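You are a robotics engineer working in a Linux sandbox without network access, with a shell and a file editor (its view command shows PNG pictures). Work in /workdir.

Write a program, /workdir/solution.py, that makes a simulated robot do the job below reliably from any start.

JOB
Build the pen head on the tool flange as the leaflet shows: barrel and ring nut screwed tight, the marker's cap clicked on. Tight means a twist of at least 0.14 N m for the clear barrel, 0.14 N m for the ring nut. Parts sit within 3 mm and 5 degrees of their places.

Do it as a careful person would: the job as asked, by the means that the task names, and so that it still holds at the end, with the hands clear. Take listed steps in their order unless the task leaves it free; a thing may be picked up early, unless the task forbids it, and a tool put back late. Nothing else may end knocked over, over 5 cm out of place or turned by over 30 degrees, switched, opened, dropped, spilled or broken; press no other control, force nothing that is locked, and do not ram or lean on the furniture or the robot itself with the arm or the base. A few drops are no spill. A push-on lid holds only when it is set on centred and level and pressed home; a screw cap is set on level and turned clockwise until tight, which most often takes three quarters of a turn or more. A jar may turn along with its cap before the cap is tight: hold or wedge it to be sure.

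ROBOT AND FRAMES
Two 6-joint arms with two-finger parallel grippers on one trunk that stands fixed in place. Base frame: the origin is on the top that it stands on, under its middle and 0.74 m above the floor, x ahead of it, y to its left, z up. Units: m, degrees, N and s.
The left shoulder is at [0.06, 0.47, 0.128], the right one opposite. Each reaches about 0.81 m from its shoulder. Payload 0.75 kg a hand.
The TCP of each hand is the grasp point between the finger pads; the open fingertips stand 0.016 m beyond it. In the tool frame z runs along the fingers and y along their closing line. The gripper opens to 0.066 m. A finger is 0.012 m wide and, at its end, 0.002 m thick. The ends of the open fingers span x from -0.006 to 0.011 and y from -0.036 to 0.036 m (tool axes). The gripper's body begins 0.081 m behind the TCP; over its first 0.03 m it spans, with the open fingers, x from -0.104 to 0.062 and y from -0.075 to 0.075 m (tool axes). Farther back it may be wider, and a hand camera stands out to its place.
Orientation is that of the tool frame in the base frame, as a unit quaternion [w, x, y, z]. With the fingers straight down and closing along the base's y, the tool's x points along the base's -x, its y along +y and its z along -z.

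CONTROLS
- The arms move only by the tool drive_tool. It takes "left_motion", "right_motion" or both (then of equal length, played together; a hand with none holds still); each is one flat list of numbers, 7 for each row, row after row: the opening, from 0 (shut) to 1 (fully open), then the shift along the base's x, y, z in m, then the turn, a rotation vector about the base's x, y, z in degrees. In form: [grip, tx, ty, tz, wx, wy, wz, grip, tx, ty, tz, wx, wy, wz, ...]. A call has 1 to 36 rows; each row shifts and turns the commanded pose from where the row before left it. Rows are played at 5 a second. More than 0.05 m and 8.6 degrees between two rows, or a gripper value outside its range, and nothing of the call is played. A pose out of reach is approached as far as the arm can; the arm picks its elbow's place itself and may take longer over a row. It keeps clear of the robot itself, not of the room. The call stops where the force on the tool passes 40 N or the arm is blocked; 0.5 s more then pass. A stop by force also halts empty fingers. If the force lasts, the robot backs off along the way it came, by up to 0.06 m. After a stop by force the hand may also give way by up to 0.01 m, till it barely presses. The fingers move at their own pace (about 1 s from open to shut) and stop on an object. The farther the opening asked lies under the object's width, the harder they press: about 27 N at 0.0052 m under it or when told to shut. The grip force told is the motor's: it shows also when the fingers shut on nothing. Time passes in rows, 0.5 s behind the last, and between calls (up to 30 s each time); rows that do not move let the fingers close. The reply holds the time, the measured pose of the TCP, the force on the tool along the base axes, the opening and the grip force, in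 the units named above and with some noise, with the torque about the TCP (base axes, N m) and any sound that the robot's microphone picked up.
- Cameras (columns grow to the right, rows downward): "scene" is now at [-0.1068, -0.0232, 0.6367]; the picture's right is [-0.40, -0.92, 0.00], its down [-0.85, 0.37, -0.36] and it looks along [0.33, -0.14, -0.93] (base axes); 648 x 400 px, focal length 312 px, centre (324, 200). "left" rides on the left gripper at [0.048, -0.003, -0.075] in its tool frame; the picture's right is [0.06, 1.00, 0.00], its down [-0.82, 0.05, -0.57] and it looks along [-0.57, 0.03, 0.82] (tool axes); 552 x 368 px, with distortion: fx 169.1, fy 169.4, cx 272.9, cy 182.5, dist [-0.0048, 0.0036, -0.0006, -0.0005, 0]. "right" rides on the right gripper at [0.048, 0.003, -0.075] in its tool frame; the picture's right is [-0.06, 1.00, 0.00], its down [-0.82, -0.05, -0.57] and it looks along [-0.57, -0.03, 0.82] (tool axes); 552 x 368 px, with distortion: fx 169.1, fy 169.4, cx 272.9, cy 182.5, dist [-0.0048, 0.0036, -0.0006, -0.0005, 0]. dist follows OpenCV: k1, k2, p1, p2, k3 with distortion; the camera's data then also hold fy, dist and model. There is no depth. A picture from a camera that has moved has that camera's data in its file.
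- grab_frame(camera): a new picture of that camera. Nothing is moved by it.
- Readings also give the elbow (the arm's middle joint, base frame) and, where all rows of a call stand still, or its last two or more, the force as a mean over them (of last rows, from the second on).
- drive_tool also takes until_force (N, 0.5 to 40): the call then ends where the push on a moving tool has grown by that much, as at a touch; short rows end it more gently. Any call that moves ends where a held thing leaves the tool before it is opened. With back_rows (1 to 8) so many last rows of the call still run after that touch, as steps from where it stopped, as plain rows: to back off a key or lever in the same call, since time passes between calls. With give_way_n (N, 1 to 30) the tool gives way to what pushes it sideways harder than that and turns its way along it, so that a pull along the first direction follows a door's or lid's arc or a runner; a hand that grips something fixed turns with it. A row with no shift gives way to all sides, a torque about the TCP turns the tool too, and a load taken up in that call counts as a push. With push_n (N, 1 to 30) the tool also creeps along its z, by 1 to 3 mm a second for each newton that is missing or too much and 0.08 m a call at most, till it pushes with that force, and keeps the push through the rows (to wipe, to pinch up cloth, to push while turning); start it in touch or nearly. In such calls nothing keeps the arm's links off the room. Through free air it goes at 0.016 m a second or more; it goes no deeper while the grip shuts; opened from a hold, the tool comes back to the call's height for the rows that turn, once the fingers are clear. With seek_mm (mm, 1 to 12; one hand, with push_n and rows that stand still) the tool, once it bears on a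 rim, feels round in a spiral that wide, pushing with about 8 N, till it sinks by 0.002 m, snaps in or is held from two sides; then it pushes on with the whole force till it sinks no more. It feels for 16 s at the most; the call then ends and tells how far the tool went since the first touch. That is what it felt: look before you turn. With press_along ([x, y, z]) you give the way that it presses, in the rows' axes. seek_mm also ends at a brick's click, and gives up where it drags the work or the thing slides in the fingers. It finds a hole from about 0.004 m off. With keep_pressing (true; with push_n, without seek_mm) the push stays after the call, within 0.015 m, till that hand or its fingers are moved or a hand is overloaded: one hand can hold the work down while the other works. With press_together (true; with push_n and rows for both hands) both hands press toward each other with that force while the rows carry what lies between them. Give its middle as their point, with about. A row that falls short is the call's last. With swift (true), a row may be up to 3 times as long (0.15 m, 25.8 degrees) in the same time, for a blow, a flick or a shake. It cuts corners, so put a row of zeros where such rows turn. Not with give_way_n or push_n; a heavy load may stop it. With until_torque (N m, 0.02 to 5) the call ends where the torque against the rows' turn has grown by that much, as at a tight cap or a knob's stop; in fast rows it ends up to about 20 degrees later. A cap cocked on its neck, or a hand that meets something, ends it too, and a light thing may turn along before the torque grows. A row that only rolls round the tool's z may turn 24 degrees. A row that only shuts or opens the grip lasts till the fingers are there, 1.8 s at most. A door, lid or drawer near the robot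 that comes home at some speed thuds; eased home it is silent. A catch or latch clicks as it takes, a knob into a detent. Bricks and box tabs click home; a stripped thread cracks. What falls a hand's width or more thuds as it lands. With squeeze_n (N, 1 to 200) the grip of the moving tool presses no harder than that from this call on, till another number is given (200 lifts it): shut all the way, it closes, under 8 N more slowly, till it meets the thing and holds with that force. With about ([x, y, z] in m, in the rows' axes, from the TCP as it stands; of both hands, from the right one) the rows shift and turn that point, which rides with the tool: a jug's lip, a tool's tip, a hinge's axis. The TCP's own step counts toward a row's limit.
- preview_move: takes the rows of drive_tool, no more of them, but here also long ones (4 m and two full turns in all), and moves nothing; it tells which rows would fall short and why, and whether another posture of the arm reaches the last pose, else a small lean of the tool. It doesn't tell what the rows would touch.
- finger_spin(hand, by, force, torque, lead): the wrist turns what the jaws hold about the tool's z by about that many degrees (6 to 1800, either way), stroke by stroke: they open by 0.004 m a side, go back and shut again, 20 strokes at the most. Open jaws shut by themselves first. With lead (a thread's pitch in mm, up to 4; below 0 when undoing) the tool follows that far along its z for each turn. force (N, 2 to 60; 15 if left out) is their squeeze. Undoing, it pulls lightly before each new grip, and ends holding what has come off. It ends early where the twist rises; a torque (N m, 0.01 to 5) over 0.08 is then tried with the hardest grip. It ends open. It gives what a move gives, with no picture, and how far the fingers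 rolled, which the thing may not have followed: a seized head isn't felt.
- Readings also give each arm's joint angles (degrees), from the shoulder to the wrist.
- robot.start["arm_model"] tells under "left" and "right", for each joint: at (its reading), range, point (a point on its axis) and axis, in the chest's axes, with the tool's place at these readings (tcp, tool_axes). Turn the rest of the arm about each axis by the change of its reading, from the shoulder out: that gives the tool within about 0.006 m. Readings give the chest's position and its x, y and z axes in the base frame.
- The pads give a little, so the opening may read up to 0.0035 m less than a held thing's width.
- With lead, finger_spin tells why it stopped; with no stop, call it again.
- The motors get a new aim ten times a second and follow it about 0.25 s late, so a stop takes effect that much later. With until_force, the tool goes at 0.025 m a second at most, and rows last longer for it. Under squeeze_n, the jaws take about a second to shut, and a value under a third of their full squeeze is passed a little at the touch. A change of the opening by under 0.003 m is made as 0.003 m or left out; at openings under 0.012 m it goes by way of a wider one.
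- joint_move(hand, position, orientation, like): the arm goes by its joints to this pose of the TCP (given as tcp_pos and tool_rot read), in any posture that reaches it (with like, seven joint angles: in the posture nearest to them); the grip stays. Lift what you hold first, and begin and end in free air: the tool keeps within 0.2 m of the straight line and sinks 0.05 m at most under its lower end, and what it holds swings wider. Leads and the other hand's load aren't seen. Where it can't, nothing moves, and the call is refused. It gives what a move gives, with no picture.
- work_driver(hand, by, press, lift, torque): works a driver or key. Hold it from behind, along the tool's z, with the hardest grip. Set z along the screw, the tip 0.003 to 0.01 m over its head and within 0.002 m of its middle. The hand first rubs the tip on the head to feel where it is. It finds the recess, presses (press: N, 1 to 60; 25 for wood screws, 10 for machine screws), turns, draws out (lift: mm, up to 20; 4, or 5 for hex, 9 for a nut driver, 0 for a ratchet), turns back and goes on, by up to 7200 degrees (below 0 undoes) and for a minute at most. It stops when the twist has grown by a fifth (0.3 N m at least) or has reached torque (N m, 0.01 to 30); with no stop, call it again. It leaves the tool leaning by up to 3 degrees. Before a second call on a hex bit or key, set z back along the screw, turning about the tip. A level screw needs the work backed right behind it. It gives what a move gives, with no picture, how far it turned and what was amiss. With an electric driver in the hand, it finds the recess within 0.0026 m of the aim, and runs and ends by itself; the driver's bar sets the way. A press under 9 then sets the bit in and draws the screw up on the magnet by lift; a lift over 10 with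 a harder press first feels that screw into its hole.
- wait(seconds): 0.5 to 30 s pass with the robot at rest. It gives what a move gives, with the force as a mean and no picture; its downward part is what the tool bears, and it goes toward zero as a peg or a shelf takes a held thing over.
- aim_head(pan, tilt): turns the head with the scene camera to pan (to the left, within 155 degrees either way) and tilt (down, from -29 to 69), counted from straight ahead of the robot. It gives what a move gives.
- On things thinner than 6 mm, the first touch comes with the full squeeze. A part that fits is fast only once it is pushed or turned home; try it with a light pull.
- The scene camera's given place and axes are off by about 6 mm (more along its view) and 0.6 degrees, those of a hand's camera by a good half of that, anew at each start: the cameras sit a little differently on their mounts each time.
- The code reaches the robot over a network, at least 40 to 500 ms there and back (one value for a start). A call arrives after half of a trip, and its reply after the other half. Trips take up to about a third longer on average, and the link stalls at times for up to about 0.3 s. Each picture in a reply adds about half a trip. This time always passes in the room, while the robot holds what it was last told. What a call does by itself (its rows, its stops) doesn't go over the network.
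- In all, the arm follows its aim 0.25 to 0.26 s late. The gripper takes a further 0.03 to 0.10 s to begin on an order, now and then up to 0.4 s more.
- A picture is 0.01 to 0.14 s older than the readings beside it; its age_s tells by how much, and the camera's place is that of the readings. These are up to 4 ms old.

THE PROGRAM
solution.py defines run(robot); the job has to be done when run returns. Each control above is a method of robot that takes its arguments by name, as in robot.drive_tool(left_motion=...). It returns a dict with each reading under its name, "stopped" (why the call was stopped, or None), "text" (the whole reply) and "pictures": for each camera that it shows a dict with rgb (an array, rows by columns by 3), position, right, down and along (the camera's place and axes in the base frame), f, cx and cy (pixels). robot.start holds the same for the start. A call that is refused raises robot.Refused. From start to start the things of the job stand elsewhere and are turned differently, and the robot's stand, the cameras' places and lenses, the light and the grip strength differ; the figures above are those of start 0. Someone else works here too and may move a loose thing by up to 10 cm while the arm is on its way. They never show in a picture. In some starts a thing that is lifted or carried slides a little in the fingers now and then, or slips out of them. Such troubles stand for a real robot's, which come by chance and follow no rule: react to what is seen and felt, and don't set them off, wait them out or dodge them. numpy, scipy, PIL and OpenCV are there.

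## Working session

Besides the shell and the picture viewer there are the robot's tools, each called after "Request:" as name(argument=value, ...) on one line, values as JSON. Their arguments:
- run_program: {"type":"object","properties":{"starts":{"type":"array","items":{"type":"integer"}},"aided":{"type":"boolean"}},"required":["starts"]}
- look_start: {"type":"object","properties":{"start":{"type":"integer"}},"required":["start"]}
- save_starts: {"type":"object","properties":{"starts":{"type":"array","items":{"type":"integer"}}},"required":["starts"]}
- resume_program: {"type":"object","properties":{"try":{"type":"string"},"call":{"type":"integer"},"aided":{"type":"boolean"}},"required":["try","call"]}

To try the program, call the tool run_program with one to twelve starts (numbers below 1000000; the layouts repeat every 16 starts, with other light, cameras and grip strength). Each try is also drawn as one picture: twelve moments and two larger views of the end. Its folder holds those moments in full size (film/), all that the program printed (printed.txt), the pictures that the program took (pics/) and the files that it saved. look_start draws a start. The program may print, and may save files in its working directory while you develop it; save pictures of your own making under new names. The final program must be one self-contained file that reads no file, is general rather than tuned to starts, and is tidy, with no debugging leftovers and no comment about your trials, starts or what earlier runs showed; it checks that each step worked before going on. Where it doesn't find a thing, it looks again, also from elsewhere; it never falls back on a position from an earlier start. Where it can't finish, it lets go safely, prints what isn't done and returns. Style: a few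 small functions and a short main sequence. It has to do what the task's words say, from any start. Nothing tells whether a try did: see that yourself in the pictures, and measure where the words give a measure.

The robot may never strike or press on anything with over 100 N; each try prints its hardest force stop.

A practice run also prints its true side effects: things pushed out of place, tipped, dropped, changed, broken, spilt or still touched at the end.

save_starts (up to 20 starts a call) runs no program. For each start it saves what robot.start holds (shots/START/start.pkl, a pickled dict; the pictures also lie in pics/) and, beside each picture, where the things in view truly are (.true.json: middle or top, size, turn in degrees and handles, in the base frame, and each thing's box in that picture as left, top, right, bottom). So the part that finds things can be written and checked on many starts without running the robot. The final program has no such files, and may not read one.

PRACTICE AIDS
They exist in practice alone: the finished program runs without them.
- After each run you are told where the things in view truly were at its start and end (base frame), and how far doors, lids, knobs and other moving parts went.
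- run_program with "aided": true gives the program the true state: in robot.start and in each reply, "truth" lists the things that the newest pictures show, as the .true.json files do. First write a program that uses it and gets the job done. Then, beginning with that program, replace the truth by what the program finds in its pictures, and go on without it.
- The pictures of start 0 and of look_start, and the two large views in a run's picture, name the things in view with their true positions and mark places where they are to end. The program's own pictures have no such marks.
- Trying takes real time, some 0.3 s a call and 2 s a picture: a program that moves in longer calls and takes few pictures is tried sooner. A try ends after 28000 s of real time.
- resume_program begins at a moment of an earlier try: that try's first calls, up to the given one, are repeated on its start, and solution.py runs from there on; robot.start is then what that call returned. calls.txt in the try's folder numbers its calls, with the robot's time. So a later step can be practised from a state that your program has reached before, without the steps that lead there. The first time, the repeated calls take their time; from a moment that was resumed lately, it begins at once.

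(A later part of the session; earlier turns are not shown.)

View /workdir/tmp/m.png

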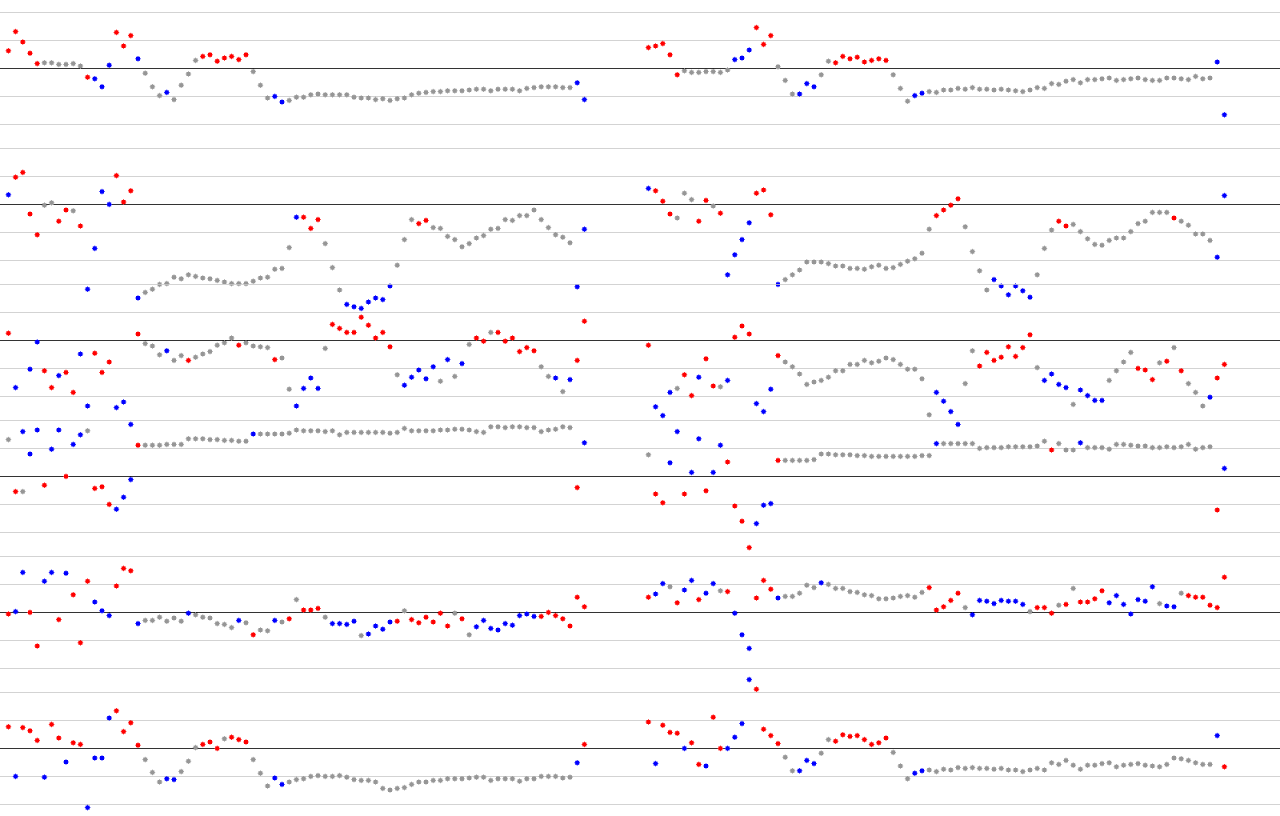

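```bash
cd /workdir; mkdir -p src; cat > src/a_base.py <<'E'
import itertools

import cv2
import numpy as np
from scipy.optimize import least_squares
from scipy.spatial.transform import Rotation

MM = 0.001
DEG = np.pi / 180
UP = np.array([0.0, 0.0, 1.0])


class Trouble(Exception):
    """A step did not work out."""


# ---------------------------------------------------------------- frames

def frame(rot=np.eye(3), pos=(0, 0, 0)):
    pose = np.eye(4)
    pose[:3, :3], pose[:3, 3] = rot, pos
    return pose


def turn(vector):
    return cv2.Rodrigues(np.array(vector, float))[0]


def turn_between(new, old):
    return Rotation.from_matrix(new[:3, :3] @ old[:3, :3].T).as_rotvec()


def apply(pose, points):
    return np.asarray(points) @ pose[:3, :3].T + pose[:3, 3]


def inverse(pose):
    return frame(pose[:3, :3].T, -pose[:3, :3].T @ pose[:3, 3])


def unit(vectors):
    vectors = np.asarray(vectors, float)
    return vectors / (np.linalg.norm(vectors, axis=-1, keepdims=True) + 1e-12)


def moved(pose, shift=(0, 0, 0), rotation=(0, 0, 0), about=None):
    """The pose turned about a point (its own origin if none is given), then shifted."""
    about = pose[:3, 3] if about is None else about
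    rot = turn(rotation)
    return frame(rot @ pose[:3, :3], rot @ (pose[:3, 3] - about) + about + shift)


def swing(old, new):
    """The shortest turn that takes one direction into another."""
    axis = np.cross(unit(old), unit(new))
    return unit(axis) * np.arctan2(np.linalg.norm(axis), unit(old) @ unit(new))


def angle(a, b):
    return np.linalg.norm(swing(a, b))


def along(pos, axis=UP):
    """A frame at pos whose z is the axis."""
    return frame(turn(swing(UP, axis)), pos)


def heading(yaw):
    return np.array([np.cos(yaw), np.sin(yaw), 0.0])


def hand_pose(pos, yaw, pitch=0.0):
    """Fingers down with the camera on the side of yaw; pitch leans the wrist toward that side."""
    x = heading(yaw)
    return frame(np.c_[x, np.cross(-UP, x), -UP] @ turn([0, -pitch, 0]), pos)


def pose_gap(new, old):
    return np.r_[new[:3, 3] - old[:3, 3], turn_between(new, old)]
E
cat > src/b_arm.py <<'E'


# ---------------------------------------------------------------- arms

FULL_OPENING = 66 * MM
FRICTION_BAND = np.array([0.3, 0.65, 0.35, 0.1, 0.0, 0.25]) * DEG


class Arm:
    """One arm: kinematics with calibrated joint offsets, and moves that servo on the readings."""

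    def __init__(self, robot, name):
        self.robot, self.name = robot, name
        model = robot.start['arm_model'][name]
        self.joints = [i for i, axis in enumerate(model['axis']) if any(axis)]
        chest = np.array(robot.start['chest position'])
        self.axes = unit(np.array(model['axis'])[self.joints])
        self.points = np.array(model['point'])[self.joints] + chest
        self.zero = np.array(model['at'])[self.joints] * DEG
        self.limits = np.array(model['range'])[self.joints] * DEG
        self.tool = frame(Rotation.from_matrix(np.array(model['tool_axes']).T).as_matrix(), model['tcp'] + chest)
        self.shoulder = self.points[1]
        self.side = np.sign(self.shoulder[1])
        self.offsets = np.zeros(6)
        self.lag = np.zeros(6)
        self.grip = 1.0
        self.take(robot.start)
        self.mount = inverse(self.pose) @ camera_pose(robot.start['pictures'][name])

    def forward(self, q):
        """The tool's pose and the Jacobian at these joint angles."""
        pose, axes, points = np.eye(4), [], []
        for axis, point, change in zip(self.axes, self.points, q - self.zero):
            axes.append(pose[:3, :3] @ axis)
            points.append(apply(pose, point))
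            rot = turn(axis * change)
            pose = pose @ frame(rot, point - rot @ point)
        pose = pose @ self.tool
        return pose, np.vstack([np.cross(axes, pose[:3, 3] - points).T, np.transpose(axes)])

    def solve(self, goal, q, rounds=40):
        """Joint angles near q that give the pose, and whether they do."""
        for _ in range(rounds):
            pose, jacobian = self.forward(q)
            gap = pose_gap(goal, pose)
            if np.abs(gap).max() < 2e-5:
                break
            step = np.linalg.solve(jacobian.T @ jacobian + 1e-5 * np.eye(6), jacobian.T @ gap)
            q = q + step / max(1.0, np.abs(step).max() / 0.5)
        return q, np.abs(gap).max() < MM

    def posture(self, goal, margin=3 * DEG):
        """The readings at which the hand is truly at the goal, elbow up and wrist unflipped; None if out of reach."""
        wrist = apply(goal, [0, 0, -0.2]) - self.shoulder
        ahead = self.points[4] - self.shoulder
        bearing = np.arctan2(wrist[1], wrist[0]) - np.arctan2(ahead[1], ahead[0])
        seed = np.array([self.zero[0] + bearing * self.axes[0][2], 0, 110 * DEG, 0, 60 * DEG, 0])
        seed[5] = -turn_between(self.forward(seed)[0], goal) @ self.forward(seed)[1][3:, 5]
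        q, solved = self.solve(goal, seed)
        if q[4] < 0:
            q = q + [0, 0, 0, np.pi, -2 * q[4], np.pi]
        q = (q - self.offsets + np.pi) % (2 * np.pi) - np.pi
        inside = np.all((q > self.limits[:, 0] + margin) & (q < self.limits[:, 1] - margin))
        return q if solved and inside and q[2] > 15 * DEG else None

    def take(self, reply):
        w, x, y, z = reply[self.name + '_tool_rot']
        read = frame(Rotation.from_quat([x, y, z, w]).as_matrix(), reply[self.name + '_tcp_pos'])
        self.q = self.solve(read, np.array(reply[self.name + '_joint angles'])[self.joints] * DEG, 4)[0]
        self.width = reply[self.name + '_grip_width']
        self.reply = reply
        return reply

    @property
    def pose(self):
        return self.forward(self.q + self.offsets)[0]

    def drive(self, steps, **options):
        """Play rows of shift and turn (radians) at the present grip."""
        rows = [[self.grip, *step[:3], *np.degrees(step[3:])] for step in np.array(steps, float)]
        for first in range(0, len(rows), 36):
            motion = np.ravel(rows[first:first + 36]).tolist()
            reply = self.take(self.robot.drive_tool(**{self.name + '_motion': motion}, **options))
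            if reply['stopped']:
                break
        return reply

    def move(self, goal, speed=0.03, **options):
        """Go straight to a true pose, turning as the joints would."""
        target = self.posture(goal)
        if target is None:
            raise Trouble(f'the {self.name} hand cannot reach {goal[:3, 3].round(3)}')
        start, begin, end = self.q, self.forward(self.q)[0], self.forward(target)[0]
        rows = int(np.linalg.norm(end[:3, 3] - begin[:3, 3]) / speed) + 1
        while True:
            way = [frame(self.forward(start + (target - start) * t)[0][:3, :3], begin[:3, 3] * (1 - t) + end[:3, 3] * t)
                   for t in np.linspace(0, 1, rows + 1)]
            steps = np.array([pose_gap(b, a) for a, b in zip(way, way[1:])])
            if np.linalg.norm(steps[:, 3:], axis=1).max() < 8 * DEG:
                break
            rows += 1 + rows // 8
        reply = self.drive([*steps, np.zeros(6)], **options)
        self.lag = np.clip(self.lag + target - start, -FRICTION_BAND, FRICTION_BAND)
        return reply

    def nudge(self, gap, **options):
        """A small move that also takes up the friction of the joints that have to turn back."""
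        jacobian = self.forward(self.q + self.offsets)[1]
        wanted = np.linalg.solve(jacobian.T @ jacobian + 1e-5 * np.eye(6), jacobian.T @ gap)
        slack = np.sign(wanted) * FRICTION_BAND - self.lag
        order = wanted + slack * np.clip(np.abs(wanted) / (0.15 * DEG), 0, 0.8)
        before = self.q
        step = pose_gap(self.forward(before + order)[0], self.forward(before)[0])
        rows = int(max(np.linalg.norm(step[:3]) / (6 * MM), np.linalg.norm(step[3:]) / (3 * DEG))) + 1
        reply = self.drive([step / rows] * rows, **options)
        self.lag = np.clip(self.lag + order - (self.q - before), -FRICTION_BAND, FRICTION_BAND)
        return reply

    def open_to(self, width, **options):
        self.grip = float(np.clip(width / FULL_OPENING, 0, 1))
        return self.drive(np.zeros((2, 6)), **options)


def camera_pose(picture):
    axes = np.c_[picture['right'], picture['down'], picture['along']]
    return frame(Rotation.from_matrix(axes).as_matrix(), picture['position'])
E
cat > build.sh <<'E'
cd /workdir; cat src/*.py > pen.py
E
sh build.sh
cat > solution.py <<'E'
import sys; sys.path.insert(0,'/workdir')
from pen import *
import pickle
def run(robot):
    rng=np.random.default_rng(0); log=[]
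    for name in ('right','left'):
        a=Arm(robot,name); s=a.side
        a.move(hand_pose([0.15,s*0.35,0.28],np.pi))
    for name in ('right','left'):
        a=Arm(robot,name); s=a.side; a.take(robot.wait(seconds=0.5))
        a.move(hand_pose([0.12,0,0.12],s*150*DEG))
        for k in range(14):
            goal=moved(a.pose,rng.normal(0,0.002,3)) if k%2 else hand_pose(np.array([0.12,0,0.12])+rng.normal(0,0.002,3),s*150*DEG)
            for it in range(7):
                gap=pose_gap(goal,a.pose); q=a.q; lag=a.lag
                a.nudge(gap); log.append((name,k,it,gap,q,a.q,lag,a.lag))
        a.move(hand_pose([0.15,s*0.35,0.28],np.pi))
    pickle.dump(log,open('log.pkl','wb'))
E
```

```text
(no output)
```

Request:
run_program(starts=[3])

```text
start 3: the program ran to its end; ended at 187 s after 204 calls; force stops 0; side effects: none; picture: runs/005_start3/film.png
truly, at the start (base frame, m): long spring middle [0.165, 0.144, 0.012], turned -50.0 degrees; brass plunger middle [0.074, 0.177, 0.012], turned -16.0 degrees; purple ink marker middle [0.147, -0.2, 0.068], turned -90.0 degrees; guide bush middle [0.16, -0.13, 0.008], turned -134.0 degrees; clear barrel middle [0.057, -0.162, 0.017], turned -147.0 degrees; ring nut middle [-0.033, -0.19, 0.01], turned 11.0 degrees; purple marker cap middle [0.148, -0.26, 0.057], turned -90.0 degrees; leaflet middle [0.338, -0.03, 0.133], turned -90.0 degrees
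truly, at the end (base frame, m): long spring middle [0.165, 0.144, 0.012], turned -50.0 degrees; brass plunger middle [0.074, 0.177, 0.012], turned -16.0 degrees; purple ink marker middle [0.147, -0.2, 0.068], turned -90.0 degrees; guide bush middle [0.16, -0.13, 0.008], turned -134.0 degrees; clear barrel middle [0.057, -0.162, 0.017], turned -147.0 degrees; ring nut middle [-0.033, -0.19, 0.01], turned 11.0 degrees; purple marker cap middle [0.148, -0.26, 0.057], turned -90.0 degrees; leaflet middle [0.338, -0.03, 0.133], turned -90.0 degrees
```

```bash
cd /workdir; cat > tmp/t6.py <<'E'
import pickle,numpy as np,sys,glob
np.set_printoptions(suppress=True,linewidth=200,precision=2)
L=pickle.load(open(sorted(glob.glob('/workdir/runs/*/log.pkl'))[-1],'rb'))
for n in ('right','left'):
    G=np.array([l[3] for l in L if l[0]==n]).reshape(-1,7,6)
    print(n); print('xy',(np.linalg.norm(G[:,:,:2],axis=2)*1000).T); print('z rms',np.sqrt((G[:,:,2]**2).mean(0))*1000); print('rot rms',np.degrees(np.sqrt((G[:,:,3:]**2).mean(0))).T)
for l in L[14:28]: print(l[2],l[3][:3]*1000,np.degrees(l[5]-l[4]),np.degrees(l[7]))
E
python3 tmp/t6.py
```

```text
right
xy [[3.98 1.09 4.44 2.82 4.78 1.82 6.66 3.04 0.66 2.06 2.95 1.16 0.63 3.91]
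 [1.64 0.48 1.03 1.94 0.88 1.77 2.2  1.95 1.79 1.02 1.41 0.88 0.81 0.22]
 [1.6  0.39 0.41 0.55 0.88 1.02 0.37 1.51 0.39 0.59 1.64 0.8  1.39 1.86]
 [3.2  0.95 1.36 0.2  1.53 0.39 0.93 0.47 0.41 1.76 0.64 1.05 0.47 0.6 ]
 [0.06 1.46 1.24 1.3  1.31 0.32 2.02 0.82 1.31 2.5  0.66 2.08 0.79 1.59]
 [1.85 0.54 0.29 1.51 1.33 2.52 1.49 1.04 1.35 1.3  0.61 0.88 0.81 2.91]
 [0.37 1.27 0.72 0.61 0.75 0.55 0.72 0.32 0.51 1.57 0.08 0.64 1.12 0.61]]
z rms [2.59 1.93 1.07 1.39 1.15 1.01 1.  ]
rot rms [[0.29 0.35 0.23 0.34 0.34 0.31 0.25]
 [0.15 0.11 0.1  0.1  0.16 0.13 0.14]
 [0.32 0.22 0.16 0.08 0.15 0.18 0.19]]
left
xy [[4.45 2.98 2.53 2.42 5.07 2.75 2.28 1.19 6.16 4.41 5.48 2.95 5.61 1.47]
 [1.26 0.97 1.73 0.8  1.29 0.66 1.66 1.7  2.49 0.23 0.98 0.88 1.53 1.95]
 [1.28 1.22 0.38 0.43 0.91 1.91 0.97 0.84 1.85 0.45 0.39 1.59 0.1  3.2 ]
 [2.51 1.49 0.74 1.84 1.11 1.45 0.98 0.76 1.85 0.22 0.46 0.38 1.11 1.34]
 [1.33 1.17 0.03 0.27 0.86 1.03 0.89 0.9  1.43 0.72 0.83 0.27 0.28 2.06]
 [1.17 2.06 0.71 1.91 1.38 0.65 0.18 0.79 0.33 0.89 1.5  0.05 0.64 0.9 ]
 [0.28 2.09 1.05 1.06 0.88 0.44 0.16 0.75 1.54 0.94 0.77 1.43 1.12 1.15]]
z rms [3.77 1.62 1.29 1.27 1.07 0.78 0.98]
rot rms [[0.26 0.3  0.29 0.24 0.24 0.19 0.18]
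 [0.14 0.16 0.17 0.15 0.17 0.15 0.14]
 [0.23 0.15 0.11 0.11 0.15 0.17 0.1 ]]
0 [ 1.71  4.09 -1.91] [-0.21  0.43 -0.57  0.28 -0.24 -0.26] [-0.3   0.65 -0.35  0.05  0.   -0.25]
1 [ 0.51  0.89 -1.31] [-0.09  0.27 -0.23  0.   -0.03 -0.56] [-0.24  0.65 -0.35 -0.04  0.   -0.16]
2 [-0.39 -0.11 -0.31] [-0.07  0.06 -0.1   0.09 -0.17 -0.09] [ 0.12  0.64 -0.28 -0.1   0.    0.25]
3 [-0.79 -1.11 -0.31] [ 0.08 -0.07  0.12 -0.22  0.48  0.01] [ 0.3   0.64 -0.03 -0.01  0.    0.25]
4 [-0.59  1.09 -0.31] [ 0.08  0.22  0.    0.   -0.22  0.19] [ 0.27  0.49 -0.18  0.1   0.    0.22]
5 [0.01 0.29 1.49] [ 0.02  0.03 -0.07  0.06  0.19  0.01] [ 0.09 -0.6  -0.22  0.1   0.    0.08]
6 [0.41 0.59 1.39] [-0.01 -0.   -0.04  0.04 -0.07 -0.02] [-0.08 -0.65 -0.08  0.08  0.   -0.02]
0 [-2.53 -1.25  0.08] [ 0.16 -0.37  0.19  0.07 -0.29  0.14] [ 0.3  -0.6   0.35  0.01  0.    0.25]
1 [-1.03 -1.65 -2.02] [ 0.04 -0.03  0.37  0.02 -0.08  0.04] [ 0.3  -0.1   0.29 -0.1   0.    0.25]
2 [-0.43 -0.35 -0.42] [ 0.03 -0.04  0.09 -0.   -0.05  0.03] [ 0.3   0.46 -0.1  -0.1   0.    0.25]
3 [-0.13 -0.15 -0.32] [ 0.23  0.08 -0.13 -0.33  0.53  0.29] [ 0.12  0.65 -0.32  0.1   0.    0.03]
4 [ 0.77  1.05 -0.32] [ 0.01 -0.04  0.09  0.22 -0.58 -0.03] [-0.3   0.65 -0.35  0.1   0.   -0.25]
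5 [ 1.37 -0.65 -0.22] [-0.18  0.04 -0.06  0.11  0.07 -0.09] [-0.3   0.65 -0.35  0.01  0.   -0.25]
6 [ 0.27 -0.55 -0.22] [ 0.02  0.15 -0.03 -0.28  0.26 -0.04] [-0.3   0.56 -0.35  0.1   0.   -0.25]
```

```bash
cd /workdir; cat > solution.py <<'E'
import sys; sys.path.insert(0,'/workdir')
from pen import *
import pickle
np.set_printoptions(suppress=True,linewidth=200,precision=2)
def run(robot):
    f=open('out.txt','w')
    a=Arm(robot,'right'); s=a.side
    a.move(hand_pose([0.15,s*0.35,0.28],np.pi))
    a.move(hand_pose([0.12,0,0.12],s*150*DEG))
    p0=a.pose; q0=a.q
    def show(t): print(t,pose_gap(a.pose,p0)[:3]*1000,np.degrees(a.q-q0),np.array(a.reply['right_joint angles'])[a.joints],a.reply['clock'],file=f)
    for k in range(4): a.take(robot.wait(seconds=0.5)); show('wait')
    for k in range(6): a.drive(np.zeros((1,6))); show('zero')
    for k in range(10): a.drive([[0,0.0003,0,0,0,0]]); show('y.3')
    for k in range(3): a.take(robot.wait(seconds=0.5)); show('wait')
    for k in range(10): a.drive([[0,0.001,0,0,0,0]]); show('y1'); a.take(robot.wait(seconds=0.5)); show('   wait')
    for k in range(12):
        g=a.forward(a.q+np.array([0,0,0,0,0.15*(1 if k<6 else -1),0])*DEG)[0]; a.drive([pose_gap(g,a.pose)]); show('j5')
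    for k in range(12):
        g=a.forward(a.q+np.array([0,0,0,0.15*(1 if k<6 else -1),0,0])*DEG)[0]; a.drive([pose_gap(g,a.pose)]); show('j4')
E
```

```text
(no output)
```

Request:
run_program(starts=[3], aided=true)

```text
start 3: the program ran to its end; ended at 64 s after 69 calls; force stops 0; side effects: none; picture: runs/006_start3/film.png
truly, at the start (base frame, m): long spring middle [0.165, 0.144, 0.012], turned -50.0 degrees; brass plunger middle [0.074, 0.177, 0.012], turned -16.0 degrees; purple ink marker middle [0.147, -0.2, 0.068], turned -90.0 degrees; guide bush middle [0.16, -0.13, 0.008], turned -134.0 degrees; clear barrel middle [0.057, -0.162, 0.017], turned -147.0 degrees; ring nut middle [-0.033, -0.19, 0.01], turned 11.0 degrees; purple marker cap middle [0.148, -0.26, 0.057], turned -90.0 degrees; leaflet middle [0.338, -0.03, 0.133], turned -90.0 degrees
truly, at the end (base frame, m): long spring middle [0.165, 0.144, 0.012], turned -50.0 degrees; brass plunger middle [0.074, 0.177, 0.012], turned -16.0 degrees; purple ink marker middle [0.147, -0.2, 0.068], turned -90.0 degrees; guide bush middle [0.16, -0.13, 0.008], turned -134.0 degrees; clear barrel middle [0.057, -0.162, 0.017], turned -147.0 degrees; ring nut middle [-0.033, -0.19, 0.01], turned 11.0 degrees; purple marker cap middle [0.148, -0.26, 0.057], turned -90.0 degrees; leaflet middle [0.338, -0.03, 0.133], turned -90.0 degrees
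```

```bash
cd /workdir; cat $(ls -d runs/* | tail -1)/out.txt | cut -c1-75
```

```text
wait [-0.1  0.3  0.3] [ 0.02  0.04 -0.13  0.    0.09  0.02] [82.8 25.1 77.4
wait [-0.1  0.4  0.4] [ 0.02  0.06 -0.17 -0.    0.11 -0.09] [82.8 25.1 77.3
wait [-0.5  0.2  0.5] [ 0.06  0.   -0.11  0.    0.1  -0.05] [82.8 25.2 77.3
wait [-0.5  0.3  0.6] [ 0.06  0.02 -0.15  0.    0.13 -0.05] [82.8 25.2 77.3
zero [-0.6  0.4  0.6] [ 0.08  0.04 -0.18  0.    0.14 -0.03] [82.8 25.2 77.2
zero [-0.6  0.5  0.6] [ 0.08  0.06 -0.21  0.    0.15 -0.03] [82.9 25.2 77.2
zero [-0.6  0.6  0.6] [ 0.11 -0.03 -0.08 -0.06 -0.05  0.01] [82.9 25.2 77.2
zero [-0.7  0.7  0.7] [ 0.12 -0.01 -0.12 -0.06 -0.02  0.02] [82.9 25.2 77.2
zero [-0.7  0.7  0.7] [ 0.12 -0.01 -0.12 -0.06 -0.02  0.02] [82.9 25.2 77.2
zero [-0.7  0.9  0.4] [ 0.12  0.04 -0.14 -0.06 -0.04  0.03] [82.9 25.2 77.1
y.3 [-0.8  0.6  0.4] [ 0.11  0.08 -0.21  0.    0.13 -0.01] [82.9 25.2 77.1 
y.3 [-0.9  0.4  0.8] [ 0.09  0.13 -0.36  0.07  0.38 -0.04] [82.9 25.3 77.  
y.3 [-0.9  0.6  0.9] [ 0.09  0.16 -0.44  0.07  0.42 -0.03] [82.9 25.3 77.  
y.3 [-0.5  1.   1.8] [ 0.08  0.11 -0.53 -0.    0.42 -0.15] [82.9 25.3 76.8 
y.3 [-0.5  1.2  1.8] [ 0.08  0.15 -0.59 -0.    0.44 -0.14] [82.9 25.3 76.7 
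y.3 [-0.6  1.6  1.7] [ 0.1   0.23 -0.7   0.    0.47 -0.13] [82.9 25.4 76.6 
y.3 [-0.5  1.7  1.8] [ 0.09  0.25 -0.75 -0.    0.5  -0.14] [82.9 25.4 76.6 
y.3 [-0.5  1.9  1.8] [ 0.09  0.29 -0.82 -0.    0.53 -0.24] [82.9 25.4 76.6 
y.3 [-0.5  2.   1.4] [ 0.09  0.32 -0.8  -0.    0.47 -0.24] [82.9 25.5 76.5 
y.3 [-0.5  2.8  1.8] [ 0.1   0.47 -1.11 -0.    0.64 -0.23] [82.9 25.6 76.4 
wait [-0.5  3.   1.9] [ 0.11  0.5  -1.19 -0.    0.68 -0.23] [82.9 25.6 76.3
wait [-0.5  3.1  1.9] [ 0.11  0.52 -1.22 -0.    0.7  -0.23] [82.9 25.6 76.3
wait [-0.5  3.   2.2] [ 0.11  0.49 -1.22 -0.    0.73 -0.23] [82.9 25.6 76.2
y1 [-0.4  3.3  2.7] [ 0.1   0.53 -1.39 -0.    0.86 -0.24] [82.9 25.7 76.  -
   wait [0.  4.  2.9] [ 0.06  0.67 -1.66 -0.    0.99 -0.27] [82.9 25.7 75.9
y1 [-0.   4.3  2.5] [ 0.07  0.75 -1.71 -0.    0.96 -0.27] [82.9 25.9 75.7 -
   wait [-0.   4.4  2.5] [ 0.07  0.77 -1.74 -0.    0.97 -0.27] [82.9 25.9 7
y1 [-0.1  5.1  2.6] [ 0.09  0.91 -1.98 -0.    1.07 -0.25] [82.9 26.  75.5 -
   wait [0.  5.3 2.7] [ 0.08  0.95 -2.06 -0.    1.12 -0.26] [82.9 26.  75.4
y1 [0.  5.4 2.7] [ 0.08  0.97 -2.1  -0.    1.13 -0.25] [82.9 26.  75.4 -0.2
   wait [0.  5.6 2.8] [ 0.09  1.   -2.18 -0.    1.17 -0.25] [82.9 26.1 75.4
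y1 [0.2 7.2 2.8] [ 0.09  1.33 -2.72 -0.    1.38 -0.25] [82.9 26.4 74.7 -0.2
   wait [0.2 7.4 2.9] [ 0.09  1.37 -2.8  -0.    1.42 -0.25] [82.9 26.5 74.7
y1 [0.2 8.  3.2] [ 0.1   1.48 -3.03 -0.    1.55 -0.24] [82.9 26.6 74.4 -0.2
   wait [0.2 8.2 3.3] [ 0.1   1.52 -3.11 -0.    1.6  -0.24] [82.9 26.6 74.3
y1 [0.4 9.1 2.3] [ 0.09  1.75 -3.3  -0.    1.55 -0.25] [82.9 26.9 74.1 -0.2
   wait [0.4 9.5 2.5] [ 0.1   1.82 -3.46 -0.    1.64 -0.24] [82.9 27.  74. 
y1 [ 0.6 10.1  2.4] [ 0.1   2.03 -3.78 -0.04  1.86 -0.23] [82.9 27.1 73.7 -
   wait [ 0.6 10.2  2.5] [ 0.08  1.97 -3.7  -0.    1.73 -0.26] [82.9 27.1 7
y1 [ 0.6 11.   2.4] [ 0.07  2.25 -4.14  0.06  2.04 -0.28] [82.9 27.3 73.4 -
   wait [ 0.6 11.3  2.4] [ 0.1   2.2  -4.06 -0.    1.86 -0.24] [82.9 27.4 7
y1 [ 0.8 12.   2.5] [ 0.08  2.35 -4.32 -0.    1.98 -0.25] [82.9 27.5 73.1 -
   wait [ 0.8 12.1  2.6] [ 0.09  2.36 -4.37 -0.    2.01 -0.25] [82.9 27.5 7
j5 [ 0.8 12.2  2.7] [ 0.09  2.38 -4.42 -0.    2.04 -0.25] [82.9 27.5 73.  -
j5 [ 0.8 12.3  2.7] [ 0.09  2.4  -4.45 -0.    2.05 -0.25] [82.9 27.5 73.  -
j5 [ 0.8 12.4  2.7] [ 0.09  2.42 -4.49 -0.    2.06 -0.25] [82.9 27.5 73.  -
j5 [ 0.7 12.1  2.7] [ 0.07  2.47 -4.56  0.06  2.24 -0.28] [82.9 27.5 73.  -
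j5 [ 0.7 12.2  2.7] [ 0.07  2.49 -4.59  0.06  2.25 -0.28] [82.9 27.5 73.  -
j5 [ 0.8 10.2  1.8] [ 0.09  2.61 -4.6  -0.09  2.83 -0.26] [82.9 27.8 72.7 -
j5 [ 0.8 10.7  1.8] [ 0.08  2.64 -4.65 -0.05  2.74 -0.28] [82.9 27.8 72.7 -
j5 [ 0.8 10.7  1.6] [ 0.08  2.64 -4.62 -0.05  2.7  -0.28] [82.9 27.8 72.7 -
j5 [ 0.9 11.2  1.7] [ 0.11  2.64 -4.64 -0.11  2.57 -0.24] [82.9 27.8 72.7 -
j5 [ 0.2 12.9  1.9] [ 0.08  2.6  -4.63  0.21  2.11 -0.29] [82.9 27.8 72.7  
j5 [ 0.5 12.8  1.9] [ 0.11  2.64 -4.68  0.06  2.19 -0.24] [82.9 27.8 72.7 -
j5 [ 0.6 13.4  1.9] [ 0.13  2.66 -4.72  0.    2.06 -0.21] [82.9 27.8 72.7 -
j4 [ 0.6 13.4  1.9] [ 0.13  2.66 -4.72  0.    2.06 -0.21] [82.9 27.8 72.7 -
j4 [ 0.8 14.8  1.7] [ 0.13  2.77 -4.87 -0.02  1.85 -0.2 ] [82.9 27.8 72.7 -
j4 [-0.5 15.3  1.6] [ 0.11  2.71 -4.75  0.43  1.59 -0.3 ] [82.9 27.8 72.7  
j4 [-0.6 15.3  1.5] [ 0.06  2.66 -4.65  0.58  1.48 -0.27] [82.9 27.8 72.7  
j4 [-0.6 14.8  1.4] [ 0.04  2.75 -4.78  0.6   1.77 -0.4 ] [82.9 27.8 72.7  
j4 [-2.3 14.9  1.2] [ 0.14  2.72 -4.69  0.87  1.69 -0.24] [82.9 27.8 72.7  
j4 [-2.3 14.9  1.2] [ 0.14  2.72 -4.69  0.87  1.69 -0.24] [82.9 27.8 72.7  
j4 [-0.6 14.6  1.3] [ 0.06  2.79 -4.82  0.56  1.88 -0.38] [82.9 27.8 72.7  
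j4 [-0.6 14.6  1.3] [ 0.06  2.79 -4.82  0.56  1.88 -0.38] [82.9 27.8 72.7  
j4 [-0.5 14.8  1.3] [ 0.08  2.72 -4.72  0.5   1.69 -0.35] [82.9 27.8 72.7  
j4 [-0.5 14.8  1.3] [ 0.08  2.72 -4.72  0.5   1.69 -0.35] [82.9 27.8 72.7  
j4 [ 1.  14.9  1.3] [ 0.09  2.74 -4.74  0.02  1.64 -0.25] [82.9 27.8 72.7 -
```

```bash
cd /workdir; cat > solution.py <<'E'
import sys; sys.path.insert(0,'/workdir')
from pen import *
import pickle
def nudge(self, gap, comp, fine):
    jacobian = self.forward(self.q + self.offsets)[1]
    if fine: wanted=np.r_[np.linalg.solve(jacobian[:3,:3],gap[:3]),0,0,0]
    else: wanted = np.linalg.solve(jacobian, gap)
    B=FRICTION_BAND*[1,1,1,0,0,0]
    slack = np.sign(wanted) * B - self.lag*[1,1,1,0,0,0]
    order = wanted + slack * np.clip(np.abs(wanted) / (0.2 * DEG), 0, 1)*comp
    before = self.q
    step = pose_gap(self.forward(before + order)[0], self.forward(before)[0])
    rows = int(max(np.linalg.norm(step[:3]) / (6 * MM), np.linalg.norm(step[3:]) / (3 * DEG))) + 1
    reply = self.drive([step / rows] * rows)
    self.lag = np.clip(self.lag + order - (self.q - before), -B, B)
    return order
def run(robot):
    rng=np.random.default_rng(0); log=[]
    for name in ('right','left'):
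        a=Arm(robot,name); s=a.side
        a.move(hand_pose([0.15,s*0.35,0.28],np.pi))
    for name,comp in (('right',0.0),('left',0.6)):
        a=Arm(robot,name); s=a.side; a.take(robot.wait(seconds=0.5))
        a.move(hand_pose([0.12,0,0.12],s*150*DEG))
        for k in range(14):
            goal=moved(a.pose,rng.normal(0,0.002,3)) if k%2 else hand_pose(np.array([0.12,0,0.12])+rng.normal(0,0.002,3),s*150*DEG)
            for it in range(7):
                gap=pose_gap(goal,a.pose); q=a.q; lag=a.lag
                o=nudge(a,gap,comp,np.linalg.norm(gap[3:])<1*DEG and np.linalg.norm(gap[:3])<4*MM); log.append((name,k,it,gap,q,a.q,lag,o))
        a.move(hand_pose([0.15,s*0.35,0.28],np.pi))
    pickle.dump(log,open('log.pkl','wb'))
E
```

```text
(no output)
```

Request:
run_program(starts=[3], aided=true)

```text
start 3: the program ran to its end; ended at 180 s after 204 calls; force stops 0; side effects: none; picture: runs/007_start3/film.png
truly, at the start (base frame, m): long spring middle [0.165, 0.144, 0.012], turned -50.0 degrees; brass plunger middle [0.074, 0.177, 0.012], turned -16.0 degrees; purple ink marker middle [0.147, -0.2, 0.068], turned -90.0 degrees; guide bush middle [0.16, -0.13, 0.008], turned -134.0 degrees; clear barrel middle [0.057, -0.162, 0.017], turned -147.0 degrees; ring nut middle [-0.033, -0.19, 0.01], turned 11.0 degrees; purple marker cap middle [0.148, -0.26, 0.057], turned -90.0 degrees; leaflet middle [0.338, -0.03, 0.133], turned -90.0 degrees
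truly, at the end (base frame, m): long spring middle [0.165, 0.144, 0.012], turned -50.0 degrees; brass plunger middle [0.074, 0.177, 0.012], turned -16.0 degrees; purple ink marker middle [0.147, -0.2, 0.068], turned -90.0 degrees; guide bush middle [0.16, -0.13, 0.008], turned -134.0 degrees; clear barrel middle [0.057, -0.162, 0.017], turned -147.0 degrees; ring nut middle [-0.033, -0.19, 0.01], turned 11.0 degrees; purple marker cap middle [0.148, -0.26, 0.057], turned -90.0 degrees; leaflet middle [0.338, -0.03, 0.133], turned -90.0 degrees
```

```bash
cd /workdir; sed -i 's/L\[14:28\]/L[119:140]/' tmp/t6.py; python3 tmp/t6.py
```

```text
right
xy [[3.6  1.09 5.1  2.82 5.53 1.82 8.39 3.04 3.27 2.06 1.38 1.16 2.3  3.91]
 [1.14 0.8  4.9  0.31 4.31 1.54 3.3  2.88 2.9  1.67 0.72 1.07 2.44 3.91]
 [0.17 0.7  1.52 0.73 0.77 1.52 0.32 1.01 1.08 1.65 0.89 1.22 1.04 1.37]
 [1.25 0.63 1.49 0.81 1.22 2.28 0.88 2.47 1.96 1.29 0.75 1.11 2.03 1.29]
 [1.57 0.47 1.49 0.67 1.64 1.29 0.84 1.01 1.94 0.8  0.63 0.99 1.14 0.69]
 [0.67 0.47 1.5  0.62 1.64 1.23 1.13 2.52 2.42 0.83 0.4  0.63 0.58 1.08]
 [0.76 0.23 1.08 0.44 1.5  0.61 1.94 0.6  1.04 0.83 0.5  0.72 0.12 1.29]]
z rms [2.6  2.62 1.92 1.56 0.99 0.72 0.69]
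rot rms [[0.29 0.36 0.38 0.51 0.32 0.31 0.23]
 [0.13 0.12 0.1  0.09 0.11 0.13 0.11]
 [0.31 0.23 0.23 0.23 0.24 0.24 0.26]]
left
xy [[3.58 2.98 3.12 2.42 4.63 2.75 1.74 1.19 8.43 4.41 5.23 2.95 7.5  1.47]
 [1.88 2.13 2.5  2.3  1.82 1.23 1.24 1.19 2.75 3.33 0.39 2.46 0.36 1.37]
 [0.94 0.39 0.52 0.48 1.22 1.66 0.79 1.25 0.46 0.9  0.51 0.63 0.51 1.32]
 [2.08 0.43 1.27 0.5  1.05 0.59 0.35 1.36 0.56 2.13 1.98 0.54 0.5  0.63]
 [2.4  0.28 0.76 0.32 1.36 0.61 2.6  1.54 1.38 1.52 0.61 0.83 0.9  0.65]
 [1.68 0.42 0.37 0.45 0.36 0.74 1.23 1.06 0.99 1.51 0.52 0.81 0.4  0.64]
 [0.56 0.47 0.33 0.45 0.35 0.66 1.41 0.92 0.36 0.22 1.11 1.16 2.36 0.62]]
z rms [3.35 1.85 1.34 0.84 0.8  0.64 0.83]
rot rms [[0.35 0.23 0.34 0.31 0.32 0.24 0.22]
 [0.08 0.1  0.11 0.09 0.11 0.12 0.12]
 [0.38 0.22 0.24 0.28 0.31 0.31 0.35]]
0 [-2.42 -0.01  1.31] [ 0.03 -0.07  0.   -0.05  0.18  0.04] [ 0.47 -0.62  0.21  0.    0.    0.  ]
1 [-2.22 -0.61  0.71] [ 0.35 -0.2   0.08 -0.08 -0.29  0.  ] [ 0.28 -0.06 -0.13  0.    0.    0.  ]
2 [ 0.28  0.39 -0.49] [-0.05 -0.16  0.18  0.15 -0.08 -0.08] [-0.1   0.04  0.22  0.    0.    0.  ]
3 [ 0.48 -0.11 -0.89] [ 0.01  0.04  0.06 -0.15 -0.03  0.04] [-0.14  0.46 -0.06  0.    0.    0.  ]
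4 [ 0.08 -0.31 -0.29] [ 0.01 -0.02  0.04 -0.   -0.01  0.01] [-0.01  0.18 -0.08  0.    0.    0.  ]
5 [ 0.18 -0.41 -0.29] [0. 0. 0. 0. 0. 0.] [-0.03  0.15 -0.1   0.    0.    0.  ]
6 [ 0.18 -0.41 -0.29] [-0.  0. -0. -0.  0.  0.] [-0.03  0.11 -0.1   0.    0.    0.  ]
0 [-3.68 -2.81 -1.44] [ 0.43  0.36 -0.34  0.13  0.28  0.88] [ 0.74  0.67 -0.78 -0.09  0.33  1.04]
1 [ 0.22 -1.81 -0.24] [ 0.19  0.3  -0.5  -0.11  0.16  0.1 ] [ 0.    0.29 -0.41  0.    0.    0.  ]
2 [ 1.22 -0.01 -0.34] [-0.05  0.04 -0.04  0.04 -0.1  -0.06] [-0.31  0.07 -0.05  0.    0.    0.  ]
3 [ 0.92  0.49 -0.24] [ 0.04  0.01 -0.02  0.    0.01  0.04] [-0.15 -0.12  0.24  0.    0.    0.  ]
4 [ 1.22  0.59 -0.24] [-0.19  0.03 -0.08  0.02  0.31  0.03] [-0.16 -0.15  0.21  0.    0.    0.  ]
5 [-0.18 -0.31 -0.44] [-0.01  0.02 -0.04 -0.    0.01 -0.01] [ 0.07  0.18 -0.19  0.    0.    0.  ]
6 [-0.28 -0.21 -0.44] [-0.    0.    0.01  0.   -0.02 -0.  ] [ 0.09  0.11 -0.1   0.    0.    0.  ]
0 [ 1.39 -2.37 -1.32] [ 0.01  0.48 -0.64 -0.02 -0.1   0.01] [-0.21  0.54 -0.8   0.    0.    0.  ]
1 [ 0.99  0.73 -0.62] [-0.16  0.14 -0.24  0.04 -0.   -0.06] [-0.13 -0.05  0.34  0.    0.    0.  ]
2 [-0.31  1.63 -0.72] [ 0.01 -0.08  0.18 -0.09  0.11  0.16] [ 0.03 -0.64  0.38  0.    0.    0.  ]
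3 [-0.41  0.43 -0.42] [-0.06  0.01 -0.02  0.11  0.05 -0.08] [ 0.11 -0.04  0.11  0.    0.    0.  ]
4 [-0.51  0.33 -0.42] [ 0.05  0.01 -0.   -0.11 -0.05  0.07] [ 0.12 -0.01  0.09  0.    0.    0.  ]
5 [-0.51  0.53 -0.32] [-0.05 -0.    0.26  0.06 -0.11 -0.06] [ 0.1  -0.11  0.13  0.    0.    0.  ]
6 [-0.61 -0.27  0.98] [ 0.01 -0.01  0.01 -0.04  0.1   0.02] [ 0.11 -0.2  -0.11  0.    0.    0.  ]
```

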